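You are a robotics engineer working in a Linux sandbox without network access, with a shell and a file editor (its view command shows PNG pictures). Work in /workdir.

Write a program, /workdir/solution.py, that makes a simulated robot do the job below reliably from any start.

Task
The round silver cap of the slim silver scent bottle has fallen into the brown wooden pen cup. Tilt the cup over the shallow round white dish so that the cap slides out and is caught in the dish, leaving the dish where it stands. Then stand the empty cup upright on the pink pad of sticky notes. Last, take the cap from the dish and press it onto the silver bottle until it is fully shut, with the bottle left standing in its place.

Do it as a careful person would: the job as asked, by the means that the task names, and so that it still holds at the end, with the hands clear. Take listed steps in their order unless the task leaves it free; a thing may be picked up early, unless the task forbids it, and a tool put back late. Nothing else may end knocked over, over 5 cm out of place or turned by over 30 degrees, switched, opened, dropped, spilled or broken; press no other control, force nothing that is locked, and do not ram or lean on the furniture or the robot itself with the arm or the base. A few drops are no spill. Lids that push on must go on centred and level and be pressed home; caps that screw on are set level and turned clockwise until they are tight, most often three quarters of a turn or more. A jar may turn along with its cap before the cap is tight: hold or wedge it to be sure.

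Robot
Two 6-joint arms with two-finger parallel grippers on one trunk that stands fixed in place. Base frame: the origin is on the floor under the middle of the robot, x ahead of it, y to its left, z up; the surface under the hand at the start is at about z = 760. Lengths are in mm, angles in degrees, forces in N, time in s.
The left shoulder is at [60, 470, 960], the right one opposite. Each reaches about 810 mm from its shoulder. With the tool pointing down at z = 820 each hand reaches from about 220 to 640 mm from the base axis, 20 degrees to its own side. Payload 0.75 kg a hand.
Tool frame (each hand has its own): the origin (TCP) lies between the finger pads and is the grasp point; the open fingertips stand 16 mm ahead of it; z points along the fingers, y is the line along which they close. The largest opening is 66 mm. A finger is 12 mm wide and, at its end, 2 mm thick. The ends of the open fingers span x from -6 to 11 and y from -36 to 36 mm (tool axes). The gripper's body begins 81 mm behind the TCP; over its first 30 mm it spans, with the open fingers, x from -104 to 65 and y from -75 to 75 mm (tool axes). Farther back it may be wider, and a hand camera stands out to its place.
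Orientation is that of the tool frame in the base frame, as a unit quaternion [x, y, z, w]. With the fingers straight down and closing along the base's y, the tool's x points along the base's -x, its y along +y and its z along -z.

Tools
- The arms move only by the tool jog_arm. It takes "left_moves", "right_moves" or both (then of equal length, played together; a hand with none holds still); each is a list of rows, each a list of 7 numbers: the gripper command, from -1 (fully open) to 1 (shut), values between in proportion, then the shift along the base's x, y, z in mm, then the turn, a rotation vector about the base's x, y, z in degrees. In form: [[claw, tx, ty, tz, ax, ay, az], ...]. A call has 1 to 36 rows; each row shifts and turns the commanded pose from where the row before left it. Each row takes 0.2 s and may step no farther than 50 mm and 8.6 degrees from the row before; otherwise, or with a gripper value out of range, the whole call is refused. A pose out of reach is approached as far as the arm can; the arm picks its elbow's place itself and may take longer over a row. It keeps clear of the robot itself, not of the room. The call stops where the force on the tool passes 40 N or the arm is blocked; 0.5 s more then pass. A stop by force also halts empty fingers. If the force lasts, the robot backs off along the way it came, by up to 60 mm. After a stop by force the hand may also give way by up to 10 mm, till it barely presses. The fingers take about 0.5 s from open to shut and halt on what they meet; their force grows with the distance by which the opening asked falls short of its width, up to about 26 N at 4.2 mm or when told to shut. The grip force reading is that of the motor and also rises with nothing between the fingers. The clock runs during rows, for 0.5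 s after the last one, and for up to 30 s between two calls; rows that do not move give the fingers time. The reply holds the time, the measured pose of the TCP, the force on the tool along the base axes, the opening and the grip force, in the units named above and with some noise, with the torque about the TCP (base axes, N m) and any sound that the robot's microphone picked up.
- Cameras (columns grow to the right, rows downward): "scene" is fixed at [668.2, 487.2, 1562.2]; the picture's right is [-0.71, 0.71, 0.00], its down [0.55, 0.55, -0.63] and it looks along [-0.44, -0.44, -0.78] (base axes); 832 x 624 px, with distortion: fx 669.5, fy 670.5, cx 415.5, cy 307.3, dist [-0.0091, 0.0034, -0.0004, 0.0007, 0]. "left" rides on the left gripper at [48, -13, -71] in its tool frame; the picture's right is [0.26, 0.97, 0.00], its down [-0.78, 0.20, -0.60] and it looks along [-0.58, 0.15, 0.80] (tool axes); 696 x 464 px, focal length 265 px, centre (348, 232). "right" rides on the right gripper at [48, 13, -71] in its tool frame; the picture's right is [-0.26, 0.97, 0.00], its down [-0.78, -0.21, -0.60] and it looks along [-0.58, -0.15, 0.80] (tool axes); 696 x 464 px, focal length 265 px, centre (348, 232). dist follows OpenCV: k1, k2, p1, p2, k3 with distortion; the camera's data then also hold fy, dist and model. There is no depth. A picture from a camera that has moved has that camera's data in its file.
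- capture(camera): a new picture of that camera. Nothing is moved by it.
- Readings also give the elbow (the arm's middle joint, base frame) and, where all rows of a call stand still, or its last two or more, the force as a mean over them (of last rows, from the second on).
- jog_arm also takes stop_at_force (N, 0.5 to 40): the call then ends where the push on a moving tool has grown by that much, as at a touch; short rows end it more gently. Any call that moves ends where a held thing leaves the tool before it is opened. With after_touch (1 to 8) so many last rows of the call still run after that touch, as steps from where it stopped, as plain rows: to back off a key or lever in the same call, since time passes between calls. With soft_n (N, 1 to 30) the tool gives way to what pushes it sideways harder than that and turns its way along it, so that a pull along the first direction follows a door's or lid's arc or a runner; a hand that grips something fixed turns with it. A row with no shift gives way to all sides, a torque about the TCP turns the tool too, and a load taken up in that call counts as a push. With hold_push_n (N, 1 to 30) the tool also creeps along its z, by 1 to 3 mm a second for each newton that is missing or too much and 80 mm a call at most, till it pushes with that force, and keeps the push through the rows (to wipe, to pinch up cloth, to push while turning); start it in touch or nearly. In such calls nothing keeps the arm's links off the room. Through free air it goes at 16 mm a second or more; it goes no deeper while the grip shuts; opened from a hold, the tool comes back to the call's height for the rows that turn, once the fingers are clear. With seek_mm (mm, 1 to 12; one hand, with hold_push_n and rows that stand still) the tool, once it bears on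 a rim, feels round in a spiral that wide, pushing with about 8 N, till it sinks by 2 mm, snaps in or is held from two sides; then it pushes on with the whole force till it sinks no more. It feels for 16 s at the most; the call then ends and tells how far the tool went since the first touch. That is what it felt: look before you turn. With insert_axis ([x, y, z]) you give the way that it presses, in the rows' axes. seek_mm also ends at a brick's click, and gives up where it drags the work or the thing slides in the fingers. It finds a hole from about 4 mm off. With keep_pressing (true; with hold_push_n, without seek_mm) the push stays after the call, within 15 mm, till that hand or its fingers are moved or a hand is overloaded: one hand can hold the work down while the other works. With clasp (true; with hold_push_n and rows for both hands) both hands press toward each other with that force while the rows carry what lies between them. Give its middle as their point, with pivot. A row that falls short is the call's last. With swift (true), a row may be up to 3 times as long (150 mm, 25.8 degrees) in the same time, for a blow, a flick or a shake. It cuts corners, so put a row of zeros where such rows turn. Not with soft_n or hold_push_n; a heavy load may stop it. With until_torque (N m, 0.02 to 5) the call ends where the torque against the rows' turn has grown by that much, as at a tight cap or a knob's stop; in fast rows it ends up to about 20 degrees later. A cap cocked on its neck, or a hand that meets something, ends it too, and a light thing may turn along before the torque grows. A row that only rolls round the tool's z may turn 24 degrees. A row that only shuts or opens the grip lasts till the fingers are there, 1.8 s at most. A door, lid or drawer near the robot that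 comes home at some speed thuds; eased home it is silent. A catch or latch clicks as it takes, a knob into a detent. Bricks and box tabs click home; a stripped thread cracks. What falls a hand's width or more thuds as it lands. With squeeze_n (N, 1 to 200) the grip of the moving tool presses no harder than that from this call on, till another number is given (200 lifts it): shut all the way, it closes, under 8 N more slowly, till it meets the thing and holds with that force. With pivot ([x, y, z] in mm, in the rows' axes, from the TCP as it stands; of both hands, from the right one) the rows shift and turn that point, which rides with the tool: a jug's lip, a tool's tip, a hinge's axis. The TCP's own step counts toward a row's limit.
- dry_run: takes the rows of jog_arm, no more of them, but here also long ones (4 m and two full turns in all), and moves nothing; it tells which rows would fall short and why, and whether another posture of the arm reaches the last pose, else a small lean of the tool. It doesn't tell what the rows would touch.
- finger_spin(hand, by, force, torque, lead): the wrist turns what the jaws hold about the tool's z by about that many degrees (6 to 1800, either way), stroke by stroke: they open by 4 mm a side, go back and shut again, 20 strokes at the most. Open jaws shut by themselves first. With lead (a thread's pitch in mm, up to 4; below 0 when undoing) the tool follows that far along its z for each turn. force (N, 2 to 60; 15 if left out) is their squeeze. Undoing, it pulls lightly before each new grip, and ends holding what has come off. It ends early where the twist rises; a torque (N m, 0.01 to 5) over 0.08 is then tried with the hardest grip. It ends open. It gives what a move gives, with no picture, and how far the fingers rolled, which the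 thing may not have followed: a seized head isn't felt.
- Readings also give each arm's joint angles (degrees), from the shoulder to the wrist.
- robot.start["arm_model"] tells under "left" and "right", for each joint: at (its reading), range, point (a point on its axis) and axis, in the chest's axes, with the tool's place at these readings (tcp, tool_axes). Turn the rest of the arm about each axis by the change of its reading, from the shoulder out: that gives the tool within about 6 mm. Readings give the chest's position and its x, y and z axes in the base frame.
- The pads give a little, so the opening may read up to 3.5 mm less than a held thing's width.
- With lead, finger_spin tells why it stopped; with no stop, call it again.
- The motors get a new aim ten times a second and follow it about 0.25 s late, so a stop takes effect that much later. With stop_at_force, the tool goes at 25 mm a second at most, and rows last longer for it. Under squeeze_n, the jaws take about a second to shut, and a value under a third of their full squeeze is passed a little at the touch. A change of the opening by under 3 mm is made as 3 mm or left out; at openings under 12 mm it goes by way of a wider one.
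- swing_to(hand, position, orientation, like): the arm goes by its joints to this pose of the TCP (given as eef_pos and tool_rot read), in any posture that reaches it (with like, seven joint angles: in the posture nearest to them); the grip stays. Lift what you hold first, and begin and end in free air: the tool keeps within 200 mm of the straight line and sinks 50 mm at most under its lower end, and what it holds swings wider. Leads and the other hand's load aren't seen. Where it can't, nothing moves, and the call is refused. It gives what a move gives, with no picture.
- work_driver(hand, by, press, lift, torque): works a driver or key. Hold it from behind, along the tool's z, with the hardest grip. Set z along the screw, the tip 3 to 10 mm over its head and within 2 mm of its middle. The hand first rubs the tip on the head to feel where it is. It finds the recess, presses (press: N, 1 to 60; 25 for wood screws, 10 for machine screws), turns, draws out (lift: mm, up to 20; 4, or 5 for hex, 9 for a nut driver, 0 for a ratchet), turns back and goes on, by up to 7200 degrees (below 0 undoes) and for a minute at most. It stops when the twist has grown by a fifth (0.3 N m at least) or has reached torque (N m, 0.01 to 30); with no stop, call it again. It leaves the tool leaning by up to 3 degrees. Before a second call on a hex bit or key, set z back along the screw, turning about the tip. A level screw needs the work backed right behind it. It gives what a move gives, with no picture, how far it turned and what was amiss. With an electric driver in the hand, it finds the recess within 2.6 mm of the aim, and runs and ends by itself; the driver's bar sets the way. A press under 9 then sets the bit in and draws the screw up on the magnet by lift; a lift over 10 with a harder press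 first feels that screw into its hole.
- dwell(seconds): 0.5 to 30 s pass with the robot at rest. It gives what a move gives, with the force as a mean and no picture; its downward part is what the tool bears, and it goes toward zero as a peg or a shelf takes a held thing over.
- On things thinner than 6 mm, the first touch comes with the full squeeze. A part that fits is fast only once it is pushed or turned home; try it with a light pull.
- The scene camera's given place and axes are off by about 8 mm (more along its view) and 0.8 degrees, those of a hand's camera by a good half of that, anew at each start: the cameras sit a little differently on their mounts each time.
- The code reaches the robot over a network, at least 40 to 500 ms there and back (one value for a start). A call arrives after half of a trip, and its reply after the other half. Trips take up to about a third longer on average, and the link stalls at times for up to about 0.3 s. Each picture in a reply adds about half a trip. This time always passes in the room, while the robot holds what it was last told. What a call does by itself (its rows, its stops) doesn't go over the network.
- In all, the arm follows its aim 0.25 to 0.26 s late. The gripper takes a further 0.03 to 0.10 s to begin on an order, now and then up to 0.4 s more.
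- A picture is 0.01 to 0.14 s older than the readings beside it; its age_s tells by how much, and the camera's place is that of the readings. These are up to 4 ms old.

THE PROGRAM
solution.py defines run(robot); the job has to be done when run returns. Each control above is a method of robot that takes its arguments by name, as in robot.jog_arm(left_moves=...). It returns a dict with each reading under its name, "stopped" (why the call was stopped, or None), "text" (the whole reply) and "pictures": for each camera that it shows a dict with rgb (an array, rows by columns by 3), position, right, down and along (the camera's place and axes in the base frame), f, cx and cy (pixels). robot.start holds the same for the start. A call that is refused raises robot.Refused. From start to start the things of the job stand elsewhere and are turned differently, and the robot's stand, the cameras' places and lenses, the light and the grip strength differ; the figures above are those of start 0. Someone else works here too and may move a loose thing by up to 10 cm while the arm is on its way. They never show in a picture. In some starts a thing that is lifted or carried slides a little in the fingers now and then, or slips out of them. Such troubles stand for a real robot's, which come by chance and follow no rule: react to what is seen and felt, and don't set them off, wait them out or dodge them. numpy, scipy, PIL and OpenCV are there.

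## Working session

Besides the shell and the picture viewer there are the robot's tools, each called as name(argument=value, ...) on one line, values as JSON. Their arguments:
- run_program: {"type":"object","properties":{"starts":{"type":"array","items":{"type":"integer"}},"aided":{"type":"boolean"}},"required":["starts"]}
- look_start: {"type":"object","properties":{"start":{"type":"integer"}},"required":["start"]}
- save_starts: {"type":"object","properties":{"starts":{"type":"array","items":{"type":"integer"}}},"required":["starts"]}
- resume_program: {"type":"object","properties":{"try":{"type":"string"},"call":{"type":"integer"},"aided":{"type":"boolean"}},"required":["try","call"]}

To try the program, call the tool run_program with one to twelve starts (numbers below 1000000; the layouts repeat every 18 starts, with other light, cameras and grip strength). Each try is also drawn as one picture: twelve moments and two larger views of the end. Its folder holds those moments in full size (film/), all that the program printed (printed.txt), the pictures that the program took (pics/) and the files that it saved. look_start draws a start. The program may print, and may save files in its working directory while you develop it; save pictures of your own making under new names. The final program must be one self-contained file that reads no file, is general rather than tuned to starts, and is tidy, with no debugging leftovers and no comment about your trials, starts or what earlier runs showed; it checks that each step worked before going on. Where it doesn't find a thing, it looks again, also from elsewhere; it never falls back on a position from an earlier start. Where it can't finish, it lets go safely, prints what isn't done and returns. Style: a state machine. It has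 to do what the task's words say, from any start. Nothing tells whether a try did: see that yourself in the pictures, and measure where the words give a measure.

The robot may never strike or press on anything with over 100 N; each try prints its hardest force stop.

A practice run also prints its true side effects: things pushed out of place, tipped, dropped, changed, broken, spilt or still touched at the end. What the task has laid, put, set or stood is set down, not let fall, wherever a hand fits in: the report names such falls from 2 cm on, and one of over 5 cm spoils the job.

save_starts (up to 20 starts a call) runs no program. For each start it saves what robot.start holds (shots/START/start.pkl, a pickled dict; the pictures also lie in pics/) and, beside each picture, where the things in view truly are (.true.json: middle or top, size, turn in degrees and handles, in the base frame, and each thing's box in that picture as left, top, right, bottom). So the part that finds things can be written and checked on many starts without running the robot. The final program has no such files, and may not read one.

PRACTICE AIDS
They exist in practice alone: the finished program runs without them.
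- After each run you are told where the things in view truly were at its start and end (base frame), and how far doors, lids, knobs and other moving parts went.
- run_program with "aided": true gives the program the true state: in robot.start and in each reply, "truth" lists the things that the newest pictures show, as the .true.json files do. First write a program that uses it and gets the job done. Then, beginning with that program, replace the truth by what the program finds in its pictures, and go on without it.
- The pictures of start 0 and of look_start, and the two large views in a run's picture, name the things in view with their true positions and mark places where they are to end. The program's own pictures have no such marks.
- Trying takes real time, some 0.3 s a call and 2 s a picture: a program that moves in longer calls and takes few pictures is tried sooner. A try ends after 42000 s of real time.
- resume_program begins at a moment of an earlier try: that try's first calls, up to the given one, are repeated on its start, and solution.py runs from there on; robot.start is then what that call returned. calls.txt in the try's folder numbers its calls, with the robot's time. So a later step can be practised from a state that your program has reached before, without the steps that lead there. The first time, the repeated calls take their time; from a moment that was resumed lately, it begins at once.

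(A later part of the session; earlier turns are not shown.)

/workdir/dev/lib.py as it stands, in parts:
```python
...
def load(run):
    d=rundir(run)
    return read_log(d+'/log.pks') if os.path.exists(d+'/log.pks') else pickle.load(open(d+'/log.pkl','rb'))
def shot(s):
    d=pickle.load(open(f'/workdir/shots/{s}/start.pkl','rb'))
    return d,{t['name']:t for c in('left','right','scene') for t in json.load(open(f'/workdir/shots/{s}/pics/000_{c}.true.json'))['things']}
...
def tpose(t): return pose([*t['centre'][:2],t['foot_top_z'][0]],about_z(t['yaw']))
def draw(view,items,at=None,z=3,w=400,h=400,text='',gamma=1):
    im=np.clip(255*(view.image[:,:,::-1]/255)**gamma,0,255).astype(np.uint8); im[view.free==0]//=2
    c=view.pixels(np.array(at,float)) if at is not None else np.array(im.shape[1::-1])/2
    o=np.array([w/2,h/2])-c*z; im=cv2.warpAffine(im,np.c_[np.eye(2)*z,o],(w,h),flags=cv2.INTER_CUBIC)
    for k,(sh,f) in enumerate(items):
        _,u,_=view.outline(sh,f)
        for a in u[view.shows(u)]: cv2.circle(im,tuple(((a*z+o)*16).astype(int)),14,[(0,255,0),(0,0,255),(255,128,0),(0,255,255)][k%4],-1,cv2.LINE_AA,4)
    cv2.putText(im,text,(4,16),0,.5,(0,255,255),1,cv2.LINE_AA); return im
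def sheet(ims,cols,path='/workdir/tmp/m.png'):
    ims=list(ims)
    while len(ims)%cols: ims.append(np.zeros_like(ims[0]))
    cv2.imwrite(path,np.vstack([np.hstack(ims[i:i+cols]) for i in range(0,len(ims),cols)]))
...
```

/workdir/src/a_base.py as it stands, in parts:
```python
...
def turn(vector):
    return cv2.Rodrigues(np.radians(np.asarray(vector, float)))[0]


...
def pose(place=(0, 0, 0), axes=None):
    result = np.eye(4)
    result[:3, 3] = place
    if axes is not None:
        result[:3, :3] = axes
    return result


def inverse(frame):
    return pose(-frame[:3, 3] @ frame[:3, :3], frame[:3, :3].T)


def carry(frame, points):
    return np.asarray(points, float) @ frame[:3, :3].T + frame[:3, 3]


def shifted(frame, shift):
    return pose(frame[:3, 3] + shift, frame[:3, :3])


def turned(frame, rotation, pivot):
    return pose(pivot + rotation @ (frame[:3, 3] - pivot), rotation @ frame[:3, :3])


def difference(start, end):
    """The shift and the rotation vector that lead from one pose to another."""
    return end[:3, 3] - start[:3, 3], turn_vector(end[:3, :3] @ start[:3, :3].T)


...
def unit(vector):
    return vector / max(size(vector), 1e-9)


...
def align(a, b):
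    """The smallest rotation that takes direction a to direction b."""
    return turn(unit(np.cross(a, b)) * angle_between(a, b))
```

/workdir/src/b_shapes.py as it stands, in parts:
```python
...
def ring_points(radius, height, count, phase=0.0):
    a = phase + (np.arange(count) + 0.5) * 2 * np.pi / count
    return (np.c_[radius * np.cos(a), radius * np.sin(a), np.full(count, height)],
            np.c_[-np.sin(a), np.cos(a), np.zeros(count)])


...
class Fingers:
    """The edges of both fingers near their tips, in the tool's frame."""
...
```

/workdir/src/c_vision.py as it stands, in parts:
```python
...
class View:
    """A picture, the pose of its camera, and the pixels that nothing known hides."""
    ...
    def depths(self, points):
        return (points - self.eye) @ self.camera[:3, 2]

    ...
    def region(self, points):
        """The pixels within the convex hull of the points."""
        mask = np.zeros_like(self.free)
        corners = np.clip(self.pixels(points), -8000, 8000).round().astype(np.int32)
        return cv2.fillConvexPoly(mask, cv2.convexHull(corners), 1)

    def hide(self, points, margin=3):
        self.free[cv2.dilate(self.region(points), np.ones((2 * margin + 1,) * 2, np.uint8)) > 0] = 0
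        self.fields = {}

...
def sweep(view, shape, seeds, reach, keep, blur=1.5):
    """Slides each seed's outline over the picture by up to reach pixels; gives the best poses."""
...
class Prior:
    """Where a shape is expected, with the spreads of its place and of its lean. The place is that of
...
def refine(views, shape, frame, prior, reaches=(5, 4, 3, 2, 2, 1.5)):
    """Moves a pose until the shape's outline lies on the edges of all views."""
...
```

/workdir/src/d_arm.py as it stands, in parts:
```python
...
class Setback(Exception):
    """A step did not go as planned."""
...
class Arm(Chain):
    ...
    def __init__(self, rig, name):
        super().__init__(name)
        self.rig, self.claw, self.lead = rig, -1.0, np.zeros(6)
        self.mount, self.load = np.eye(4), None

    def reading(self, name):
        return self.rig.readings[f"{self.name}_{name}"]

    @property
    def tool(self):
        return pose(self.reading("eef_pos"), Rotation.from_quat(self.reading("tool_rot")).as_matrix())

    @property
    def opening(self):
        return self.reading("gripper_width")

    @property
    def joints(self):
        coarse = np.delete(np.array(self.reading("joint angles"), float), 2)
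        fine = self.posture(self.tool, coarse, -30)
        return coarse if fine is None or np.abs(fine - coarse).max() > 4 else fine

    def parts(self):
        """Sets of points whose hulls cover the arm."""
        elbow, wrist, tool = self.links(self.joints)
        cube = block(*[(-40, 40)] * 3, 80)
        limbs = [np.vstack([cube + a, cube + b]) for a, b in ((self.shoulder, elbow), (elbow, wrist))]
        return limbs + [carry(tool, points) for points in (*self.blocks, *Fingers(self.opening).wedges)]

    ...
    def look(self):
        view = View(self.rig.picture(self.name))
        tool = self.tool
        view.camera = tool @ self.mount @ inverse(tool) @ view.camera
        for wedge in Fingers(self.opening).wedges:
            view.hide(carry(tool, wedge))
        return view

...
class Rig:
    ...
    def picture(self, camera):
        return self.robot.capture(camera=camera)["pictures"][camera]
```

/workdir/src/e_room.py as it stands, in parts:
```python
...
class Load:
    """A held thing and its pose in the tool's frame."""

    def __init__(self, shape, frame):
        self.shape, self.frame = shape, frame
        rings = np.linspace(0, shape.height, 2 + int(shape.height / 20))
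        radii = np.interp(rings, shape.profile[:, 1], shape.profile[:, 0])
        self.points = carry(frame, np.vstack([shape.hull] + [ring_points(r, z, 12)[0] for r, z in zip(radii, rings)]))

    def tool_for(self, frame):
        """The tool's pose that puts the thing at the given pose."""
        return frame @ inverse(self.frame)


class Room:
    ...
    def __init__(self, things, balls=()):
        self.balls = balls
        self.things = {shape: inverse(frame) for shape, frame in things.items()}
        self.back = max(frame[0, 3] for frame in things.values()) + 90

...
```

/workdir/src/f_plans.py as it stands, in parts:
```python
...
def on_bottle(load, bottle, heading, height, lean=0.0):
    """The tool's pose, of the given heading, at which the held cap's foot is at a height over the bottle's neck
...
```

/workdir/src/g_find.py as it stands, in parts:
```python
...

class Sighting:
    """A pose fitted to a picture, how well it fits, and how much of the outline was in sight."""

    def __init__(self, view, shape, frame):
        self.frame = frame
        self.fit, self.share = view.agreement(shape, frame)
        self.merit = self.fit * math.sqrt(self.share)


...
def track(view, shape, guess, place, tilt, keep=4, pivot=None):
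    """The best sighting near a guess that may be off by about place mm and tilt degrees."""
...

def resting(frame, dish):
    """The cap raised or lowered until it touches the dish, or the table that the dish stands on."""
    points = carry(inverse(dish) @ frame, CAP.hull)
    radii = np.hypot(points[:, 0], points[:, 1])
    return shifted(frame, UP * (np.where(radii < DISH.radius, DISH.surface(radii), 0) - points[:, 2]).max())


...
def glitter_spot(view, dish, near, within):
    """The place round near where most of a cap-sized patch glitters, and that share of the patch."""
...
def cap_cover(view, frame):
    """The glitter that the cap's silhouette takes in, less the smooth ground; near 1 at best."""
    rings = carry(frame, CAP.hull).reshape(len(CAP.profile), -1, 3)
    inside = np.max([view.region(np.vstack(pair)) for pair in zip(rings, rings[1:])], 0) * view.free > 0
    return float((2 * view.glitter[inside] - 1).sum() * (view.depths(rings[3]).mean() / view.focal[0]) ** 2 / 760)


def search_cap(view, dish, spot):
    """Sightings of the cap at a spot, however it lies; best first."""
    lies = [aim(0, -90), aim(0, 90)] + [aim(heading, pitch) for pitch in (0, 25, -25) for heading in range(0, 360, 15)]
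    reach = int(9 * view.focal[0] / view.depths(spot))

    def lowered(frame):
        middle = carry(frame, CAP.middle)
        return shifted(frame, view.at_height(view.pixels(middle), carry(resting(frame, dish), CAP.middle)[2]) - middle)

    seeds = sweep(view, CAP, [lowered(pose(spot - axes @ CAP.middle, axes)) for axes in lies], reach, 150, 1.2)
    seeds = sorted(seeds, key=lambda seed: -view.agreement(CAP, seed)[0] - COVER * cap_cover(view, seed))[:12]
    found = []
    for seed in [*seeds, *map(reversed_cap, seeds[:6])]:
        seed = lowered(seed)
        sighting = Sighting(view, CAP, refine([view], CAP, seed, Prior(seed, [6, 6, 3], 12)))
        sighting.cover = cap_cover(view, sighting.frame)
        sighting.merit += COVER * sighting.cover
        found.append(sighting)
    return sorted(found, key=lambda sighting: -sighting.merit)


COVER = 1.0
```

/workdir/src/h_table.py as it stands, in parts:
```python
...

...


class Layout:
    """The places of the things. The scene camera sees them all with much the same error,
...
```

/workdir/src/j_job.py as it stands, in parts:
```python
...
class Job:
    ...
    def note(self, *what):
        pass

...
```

```bash
cd /workdir && cat > src/i_gauge.py <<'E'
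# ---------------------------------------------------------------- the cap over the bottle

class Gauge:
    """Keeps track of the bottle as the hand that holds the cap has to aim at it. That hand's camera
    measures well across its line of sight; the other hand's camera, once posted, supplies the depth."""

    def __init__(self, holder, bottle, heading):
        self.holder, self.bottle, self.heading = holder, bottle, heading
        self.watcher = self.watched = None

    @property
    def foot(self):
        """Where the cap's foot is from the top of the bottle's neck."""
        return self.holder.held[:3, 3] - carry(self.bottle, UP * NECK)

    def target(self, height, lean=HOOKING_LEAN):
        return on_bottle(self.holder.load, self.bottle, self.heading, height, lean)

    def post(self, watcher):
        seen = track(watcher.look(), BOTTLE, self.bottle, 16, 2.5, keep=8)
        note("post", seen)
        if seen.fit > GOOD_FIT[BOTTLE]:
            self.watcher, self.watched = watcher, seen.frame

    def measure(self, doubt):
        """Measures the cap and the bottle in one picture, so that the camera's error drops out."""
        view = self.holder.look()
        follow_load(self.holder, view)
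        view.hide(carry(self.holder.held, CAP.hull), 2)
        seen = track(view, BOTTLE, self.bottle, doubt, 1 + doubt / 10, keep=8, pivot=UP * NECK)
        if seen.fit < GOOD_FIT[BOTTLE] - 0.05 or seen.share < 0.15:
            note("bottle", seen)
            raise Setback("the bottle is not where it was")
        self.bottle = seen.frame
        note("bottle", seen, self.foot)
        if self.watcher:
            self.cross_check(unit((self.bottle[:3, 3] - view.eye) * [1, 1, 0]))

    def across(self):
        """The motion that takes what the holder sees to what the watcher sees."""
        rotation = align(self.bottle[:3, 2], self.watched[:3, 2])
        return pose(carry(self.watched, UP * NECK), rotation) @ pose(-carry(self.bottle, UP * NECK))

    def cross_check(self, depth):
        view = self.watcher.look()
        fingers = [carry(self.across() @ self.holder.tool, wedge) for wedge in Fingers(self.holder.opening).wedges]
        view.hide(min(fingers, key=lambda wedge: view.depths(wedge[0])), 2)
        cap = track(view, CAP, self.across() @ self.holder.held, 2.5, 2, pivot=np.zeros(3))
        view.hide(carry(cap.frame, CAP.hull), 2)
        bottle = track(view, BOTTLE, self.watched, 2, 1, pivot=UP * NECK)
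        if cap.fit > 0.3 and bottle.fit > GOOD_FIT[BOTTLE]:
            self.watched = bottle.frame
            sideways = unit(np.cross(bottle.frame[:3, 3] - view.eye, UP))
            error = ((self.across() @ self.holder.held) - cap.frame)[:3, 3] @ sideways / (depth @ sideways)
            self.bottle = shifted(self.bottle, depth * np.clip(error, -4, 4))
            note("cross", cap, bottle, error, self.foot)
E
python3 - <<'E'
p='/workdir/src/g_find.py'; s=open(p).read()
s=s.replace('''class Sighting:''','''GOOD_FIT = {CUP: 0.6, DISH: 0.62, PAD: 0.5, BOTTLE: 0.5, CAP: 0.5, CAPPED: 0.42}
NAMES = {CUP: "cup", DISH: "dish", PAD: "pad", BOTTLE: "bottle", CAP: "cap", CAPPED: "bottle"}


class Sighting:''',1)
s=s.replace('''def resting(frame, dish):''','''def follow_load(arm, view):
    """Measures anew how the held thing sits in the fingers, between which it may have slid and turned."""
    shape, tool, guess = arm.load.shape, arm.tool, arm.held
    if arm.opening < shape.radius:
        raise Setback(f"the {NAMES[shape]} has slipped out of the fingers")
    seen = track(view, shape, guess, 2, 3)
    if seen.fit < arm.load.fit - 0.06:
        pinch = carry(tool, [3, 0, 6])
        seeds = [shifted(turned(guess, turn(tool[:3, 1] * angle), pinch), unit(pinch - view.eye) * depth)
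                 for angle in range(-42, 43, 7) for depth in range(-12, 13, 4)]
        others = [Sighting(view, shape, refine([view], shape, seed, Prior(seed, 4, 4)))
                  for seed in sweep(view, shape, seeds, 55, 10)]
        best = max(others, key=lambda other: other.merit - 0.02 * abs(carry(inverse(tool) @ other.frame, UP * 25)[1]))
        seen = best if best.merit > seen.merit + 0.03 else seen
    note("load", seen, difference(arm.load.frame, inverse(tool) @ seen.frame), arm.opening)
    if seen.fit < GOOD_FIT[shape] - 0.1:
        raise Setback(f"the {NAMES[shape]} is not seen in the hand")
    arm.load = Load(shape, inverse(tool) @ seen.frame, seen.fit)


def resting(frame, dish):''',1)
s=s.replace(' - COVER * cap_cover',' - cap_cover').replace('''        sighting.cover = cap_cover(view, sighting.frame)
        sighting.merit += COVER * sighting.cover
''','''        sighting.merit += cap_cover(view, sighting.frame)
''').replace('COVER = 1.0','')
open(p,'w').write(s)

p='/workdir/src/e_room.py'; s=open(p).read()
s=s.replace('''    """A held thing and its pose in the tool's frame."""

    def __init__(self, shape, frame):
        self.shape, self.frame = shape, frame
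''','''    """A held thing, its pose in the tool's frame, and how well that fitted the last picture."""

    def __init__(self, shape, frame, fit=math.inf):
        self.shape, self.frame, self.fit = shape, frame, fit
''').replace('''
    def tool_for(self, frame):
        """The tool's pose that puts the thing at the given pose."""
        return frame @ inverse(self.frame)
''','').replace('max(frame[0, 3] for frame in things.values()) + 90','max([400, *(frame[0, 3] for frame in things.values())]) + 90')
open(p,'w').write(s)
p='/workdir/src/d_arm.py'; s=open(p).read()
s=s.replace('''    @property
    def opening(self):''','''    @property
    def held(self):
        return self.tool @ self.load.frame

    @property
    def opening(self):''')
open(p,'w').write(s)
E
cd dev; cat t10.py t12.py t14.py t7.py; python3 - <<'E'
from lib import *
for r in ['14_0','14_1','14_2','14_4','14_6','14_11','12_0','12_3','13_3']:
    L=load(r); print(r,[(i,l['cam'][0],l['tag']) for i,l in enumerate(L) if l['cam']=='scene'])
E
```

```text
from lib import *
def mounts(L):
    out={}
    for l in L:
        if l['cam']!='scene' and l['cam'] not in out:
            T,F,_=mount_of(dict(l['read'],pictures={l['cam']:l['pic']}),l['cam']); out[l['cam']]=inverse(F)@T
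    return out
def elev(f): return round(heading_of(f[:3,2])),round(angle_between(f[:3,2],UP))
if __name__=='__main__':
  ims=[]
  for r in sys.argv[1:]:
    L=load(r); M=mounts(L); T={}; row=[]
    for l in L:
        T.update({t['name']:t for t in l['truth'] or []})
    for l in L:
        if l['tag']=='clear' or l['tag'].startswith('cap'):
            v=View(l['pic']) if l['cam']=='scene' else hand_view(l,M[l['cam']])
            t0=time.time(); d=track(v,DISH,tpose(T[NAMES['dish']]),10,2); D=d.frame
            s=search_cap(v,D,D[:3,3],45); c=T[NAMES['cap']]
            rel=carry(s.frame,CAP.middle)-D[:3,3]
            print(r,l['tag'],'dish',round(d.fit,2),'cap',round(s.fit,2),round(s.share,2),rel-(np.array(c['centre'])-tpose(T[NAMES['dish']])[:3,3]),elev(s.frame),c['tilt'],round(time.time()-t0,1))
            if len(row)<4: row.append(draw(v,[(CAP,s.frame),(DISH,D)],carry(s.frame,CAP.middle),z=5 if v.fixed else 2,w=380,h=300,text=f"{r} {l['tag']}"))
    ims+=row+[np.zeros_like(row[0])]*(4-len(row))
  sheet(ims,4)
from lib import *
from t10 import elev
cases=pickle.load(open('/workdir/tmp/capcases.pkl','rb')); ims=[]
if len(sys.argv)>1: S.COVER=float(sys.argv[1])
for c in cases:
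    l=c['l']; v=View(l['pic']) if l['cam']=='scene' else hand_view(l,c['mount']); D=c['D']; t0=time.time()
    spot,sh=glitter_spot(v,D,D[:3,3],42); true=np.array(c['cap']['centre'])-tpose(c['dish'])[:3,3]
    if v.fixed or c['run']=='12_3': print(c['run'],c['tag'],'spot',round(sh,2),spot-D[:3,3]-true); continue
    ss=search_cap(v,D,spot); s=ss[0]; alt=[x for x in ss if angle_between(x.frame[:3,2],s.frame[:3,2])>25][:1]
    print(c['run'],c['tag'],'spot',round(sh,2),'fit',round(s.fit,2),round(s.cover,2),carry(s.frame,CAP.middle)-D[:3,3]-true,elev(s.frame),c['cap']['tilt'],'alt',[(round(s.merit-a.merit,2),elev(a.frame)) for a in alt],round(time.time()-t0,1))
    ims.append(draw(v,[(CAP,s.frame)],carry(s.frame,CAP.middle),z=2.5,w=300,h=260,text=f"{c['run']} {c['tag']}"))
sheet(ims,6)
from lib import *
arms=[Chain('left'),Chain('right')]
for a in arms: a.STRAIGHT_WRIST=8
SH=dict(cup=CUP,dish=DISH,pad=PAD,bottle=BOTTLE)
def world(s):
    st,tr=shot(s); W={SH[k]:tpose(tr[NAMES[k]]) for k in SH}; W[CUP]=shifted(W[PAD],UP*10); return W
if __name__=='__main__':
  rng=np.random.default_rng(0)
  for s in map(int,sys.argv[1:]):
    W=world(s); room=Room(W); D=W[DISH]; out=[]; t=time.time()
    for h,p in [(h,0) for h in range(0,360,30)]+[(0,-90)]:
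        ax=aim(h,p); cap=resting(pose(D[:3,3]+[*rng.uniform(-12,12,2),0]-ax@CAP.middle,ax),D)
        ps=[cap_plan(a,room,cap,W[BOTTLE]) for a in arms]
        out.append(' '.join(f"{a.name[0]}{p.info[0]}{'o' if p.info[1] else 'u'}:{p.merit:.0f}" for a,p in zip(arms,ps) if p) or '--')
    print(s,' | '.join(out),round((time.time()-t)/13,1))
from lib import *
arms=[Chain('left'),Chain('right')]
for a in arms: a.STRAIGHT_WRIST=8
SH=dict(cup=CUP,dish=DISH,pad=PAD,bottle=BOTTLE)
for s in range(18):
    st,tr=shot(s); W={SH[k]:tpose(tr[NAMES[k]]) for k in SH}; room=Room(W); rest=Room({k:v for k,v in W.items() if k is not CUP})
    for arm in arms:
        t=time.time(); g=best_of(cup_grasps(arm,room,W[CUP]))
        if not g: continue
        load=Load(CUP,inverse(g.end)@W[CUP]); t1=time.time()
        p=cup_pour(arm,rest,load,W[DISH]); t2=time.time(); d=cup_stand(arm,rest,load,W[PAD])
        print(s,arm.name,'grasp',round(g.merit,1),round(g.spare,1),g.path[-1].round(),'pour',p and (round(p.merit),np.round(p.info),np.round(p.heights[4:]),round(p.spare,1),p.path[-1].round()),'stand',d and round(d.merit,1),np.round([t1-t,t2-t1,time.time()-t2],2))
14_0 [(0, 's', ''), (5, 's', 'survey'), (6, 's', 'reach_cup'), (12, 's', 'reach_dish'), (13, 's', 'tau90'), (14, 's', 'tau120'), (15, 's', 'tau138'), (16, 's', 'tau146'), (17, 's', 'tau153'), (19, 's', 'reach_pad')]
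14_1 [(0, 's', ''), (5, 's', 'survey'), (6, 's', 'reach_cup'), (12, 's', 'reach_dish'), (13, 's', 'tau90'), (14, 's', 'tau120'), (15, 's', 'tau138'), (16, 's', 'tau146'), (17, 's', 'tau153'), (19, 's', 'reach_pad'), (24, 's', 'taudown'), (26, 's', 'clear')]
14_2 [(0, 's', ''), (5, 's', 'survey'), (6, 's', 'reach_cup'), (12, 's', 'reach_dish'), (13, 's', 'tau90'), (14, 's', 'tau120'), (15, 's', 'tau138'), (16, 's', 'tau146'), (17, 's', 'tau153'), (19, 's', 'reach_pad'), (24, 's', 'taudown'), (26, 's', 'clear')]
14_4 [(0, 's', ''), (5, 's', 'survey'), (6, 's', 'reach_cup')]
14_6 [(0, 's', ''), (5, 's', 'survey'), (6, 's', 'reach_cup'), (12, 's', 'reach_dish'), (13, 's', 'tau90'), (14, 's', 'tau120'), (15, 's', 'tau138'), (16, 's', 'tau146'), (17, 's', 'tau153'), (19, 's', 'reach_pad'), (24, 's', 'taudown'), (26, 's', 'clear')]
14_11 [(0, 's', ''), (5, 's', 'survey'), (6, 's', 'reach_cup'), (12, 's', 'reach_dish'), (13, 's', 'tau90'), (14, 's', 'tau120'), (15, 's', 'tau138'), (16, 's', 'tau146'), (17, 's', 'tau153'), (19, 's', 'reach_pad'), (24, 's', 'taudown'), (26, 's', 'clear')]
12_0 [(0, 's', ''), (3, 's', ''), (4, 's', 'standoff'), (10, 's', 'held'), (11, 's', 'tau100'), (13, 's', 'tau110'), (14, 's', 'tau116'), (15, 's', 'tau122'), (17, 's', 'tau128'), (18, 's', 'tau134'), (21, 's', 'overpad'), (27, 's', 'clear')]
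12_3 [(0, 's', ''), (3, 's', ''), (4, 's', 'standoff'), (10, 's', 'held'), (11, 's', 'tau100'), (13, 's', 'tau110'), (14, 's', 'tau116'), (15, 's', 'tau122'), (17, 's', 'tau128'), (18, 's', 'tau134'), (21, 's', 'overpad'), (27, 's', 'clear')]
13_3 [(2, 's', ''), (3, 's', ''), (4, 's', ''), (5, 's', ''), (6, 's', ''), (7, 's', ''), (8, 's', ''), (9, 's', ''), (10, 's', '')]
```

```bash
cd /workdir/dev && cat > t24.py <<'E'
from lib import *
ims=[]
def dark(v,D):
    inner=v.region(carry(D,ring_points(43,21,24)[0]))>0; seen=inner&(v.free>0)
    if not seen.any(): return 0,0,0
    g=np.log(v.image.sum(2)+20); e=np.hypot(cv2.Sobel(g,cv2.CV_32F,1,0),cv2.Sobel(g,cv2.CV_32F,0,1))/8
    return round(seen.sum()/inner.sum(),2),round(float(np.percentile(e[seen],95)),3),round(float(np.percentile(e[seen],90)),3)
def go(name,pic,read,T):
    class R: start=read
    rig=Rig(R); v=View(pic)
    for a in rig.arms:
        for p in a.parts(): v.hide(p,8)
    d=track(v,DISH,tpose(T[NAMES['dish']]),10,1); D=d.frame
    print(name,round(d.fit,2),round(d.share,2),round(glitter_spot(v,D,D[:3,3],36)[1],2),dark(v,D))
    ims.append(draw(v,[],D[:3,3]+UP*20,z=2,w=200,h=170,text=name))
for r in ['14_0','14_1','14_2','14_6','14_11','12_0','12_3']:
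    L=load(r); T={}
    for l in L:
        T.update({t['name']:t for t in l['truth'] or []})
        if l['cam']=='scene' and l['tag'] in('survey','reach_pad','clear','overpad'): go(r+l['tag'],l['pic'],l['read'],T)
for s in range(0,20):
    d,T=shot(s); go(f's{s}',d['pictures']['scene'],d,T)
sheet(ims,9)
E
python3 t24.py
```

```text
14_0survey 0.99 1.0 0.24 (np.float64(1.0), 0.025, 0.014)
14_0reach_pad 0.87 1.0 0.88 (np.float64(1.0), 0.238, 0.14)
14_1survey 0.92 1.0 0.35 (np.float64(1.0), 0.028, 0.016)
14_1reach_pad 0.85 1.0 0.9 (np.float64(1.0), 0.215, 0.123)
14_1clear 0.83 1.0 0.91 (np.float64(1.0), 0.218, 0.124)
14_2survey 1.03 1.0 0.43 (np.float64(1.0), 0.027, 0.014)
14_2reach_pad 0.93 1.0 0.94 (np.float64(1.0), 0.254, 0.17)
14_2clear 0.94 1.0 0.94 (np.float64(1.0), 0.25, 0.167)
14_6survey 0.89 1.0 0.45 (np.float64(1.0), 0.025, 0.015)
14_6reach_pad 0.94 1.0 0.92 (np.float64(1.0), 0.25, 0.171)
14_6clear 0.94 1.0 0.93 (np.float64(1.0), 0.248, 0.171)
14_11survey 0.91 1.0 0.21 (np.float64(1.0), 0.019, 0.013)
14_11reach_pad 0.0 0.0 0.0 (np.float64(0.0), 0.075, 0.073)
14_11clear 0.93 1.0 0.85 (np.float64(1.0), 0.212, 0.143)
12_0overpad 0.86 1.0 0.85 (np.float64(1.0), 0.172, 0.114)
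12_0clear 0.87 1.0 0.87 (np.float64(1.0), 0.175, 0.115)
12_3overpad 1.0 1.0 0.49 (np.float64(1.0), 0.02, 0.011)
12_3clear 0.99 1.0 0.5 (np.float64(1.0), 0.021, 0.012)
s0 1.0 1.0 0.28 (np.float64(1.0), 0.024, 0.015)
s1 0.91 1.0 0.35 (np.float64(1.0), 0.027, 0.015)
s2 1.0 1.0 0.4 (np.float64(1.0), 0.029, 0.017)
s3 1.0 1.0 0.51 (np.float64(1.0), 0.02, 0.016)
s4 0.94 1.0 0.43 (np.float64(1.0), 0.023, 0.014)
s5 0.98 1.0 0.42 (np.float64(1.0), 0.026, 0.015)
s6 0.94 1.0 0.43 (np.float64(1.0), 0.025, 0.015)
s7 0.93 1.0 0.5 (np.float64(1.0), 0.025, 0.016)
s8 0.94 1.0 0.32 (np.float64(1.0), 0.026, 0.015)
s9 0.96 1.0 0.37 (np.float64(1.0), 0.026, 0.013)
s10 0.88 1.0 0.27 (np.float64(1.0), 0.034, 0.022)
s11 0.92 1.0 0.19 (np.float64(1.0), 0.019, 0.013)
s12 1.02 1.0 0.46 (np.float64(1.0), 0.028, 0.013)
s13 0.97 1.0 0.3 (np.float64(1.0), 0.024, 0.014)
s14 1.0 1.0 0.37 (np.float64(1.0), 0.024, 0.013)
s15 0.97 1.0 0.37 (np.float64(1.0), 0.025, 0.013)
s16 0.95 1.0 0.4 (np.float64(1.0), 0.027, 0.014)
s17 0.87 1.0 0.27 (np.float64(1.0), 0.025, 0.021)
s18 0.98 1.0 0.36 (np.float64(1.0), 0.024, 0.012)
s19 0.96 1.0 0.5 (np.float64(1.0), 0.036, 0.018)
```

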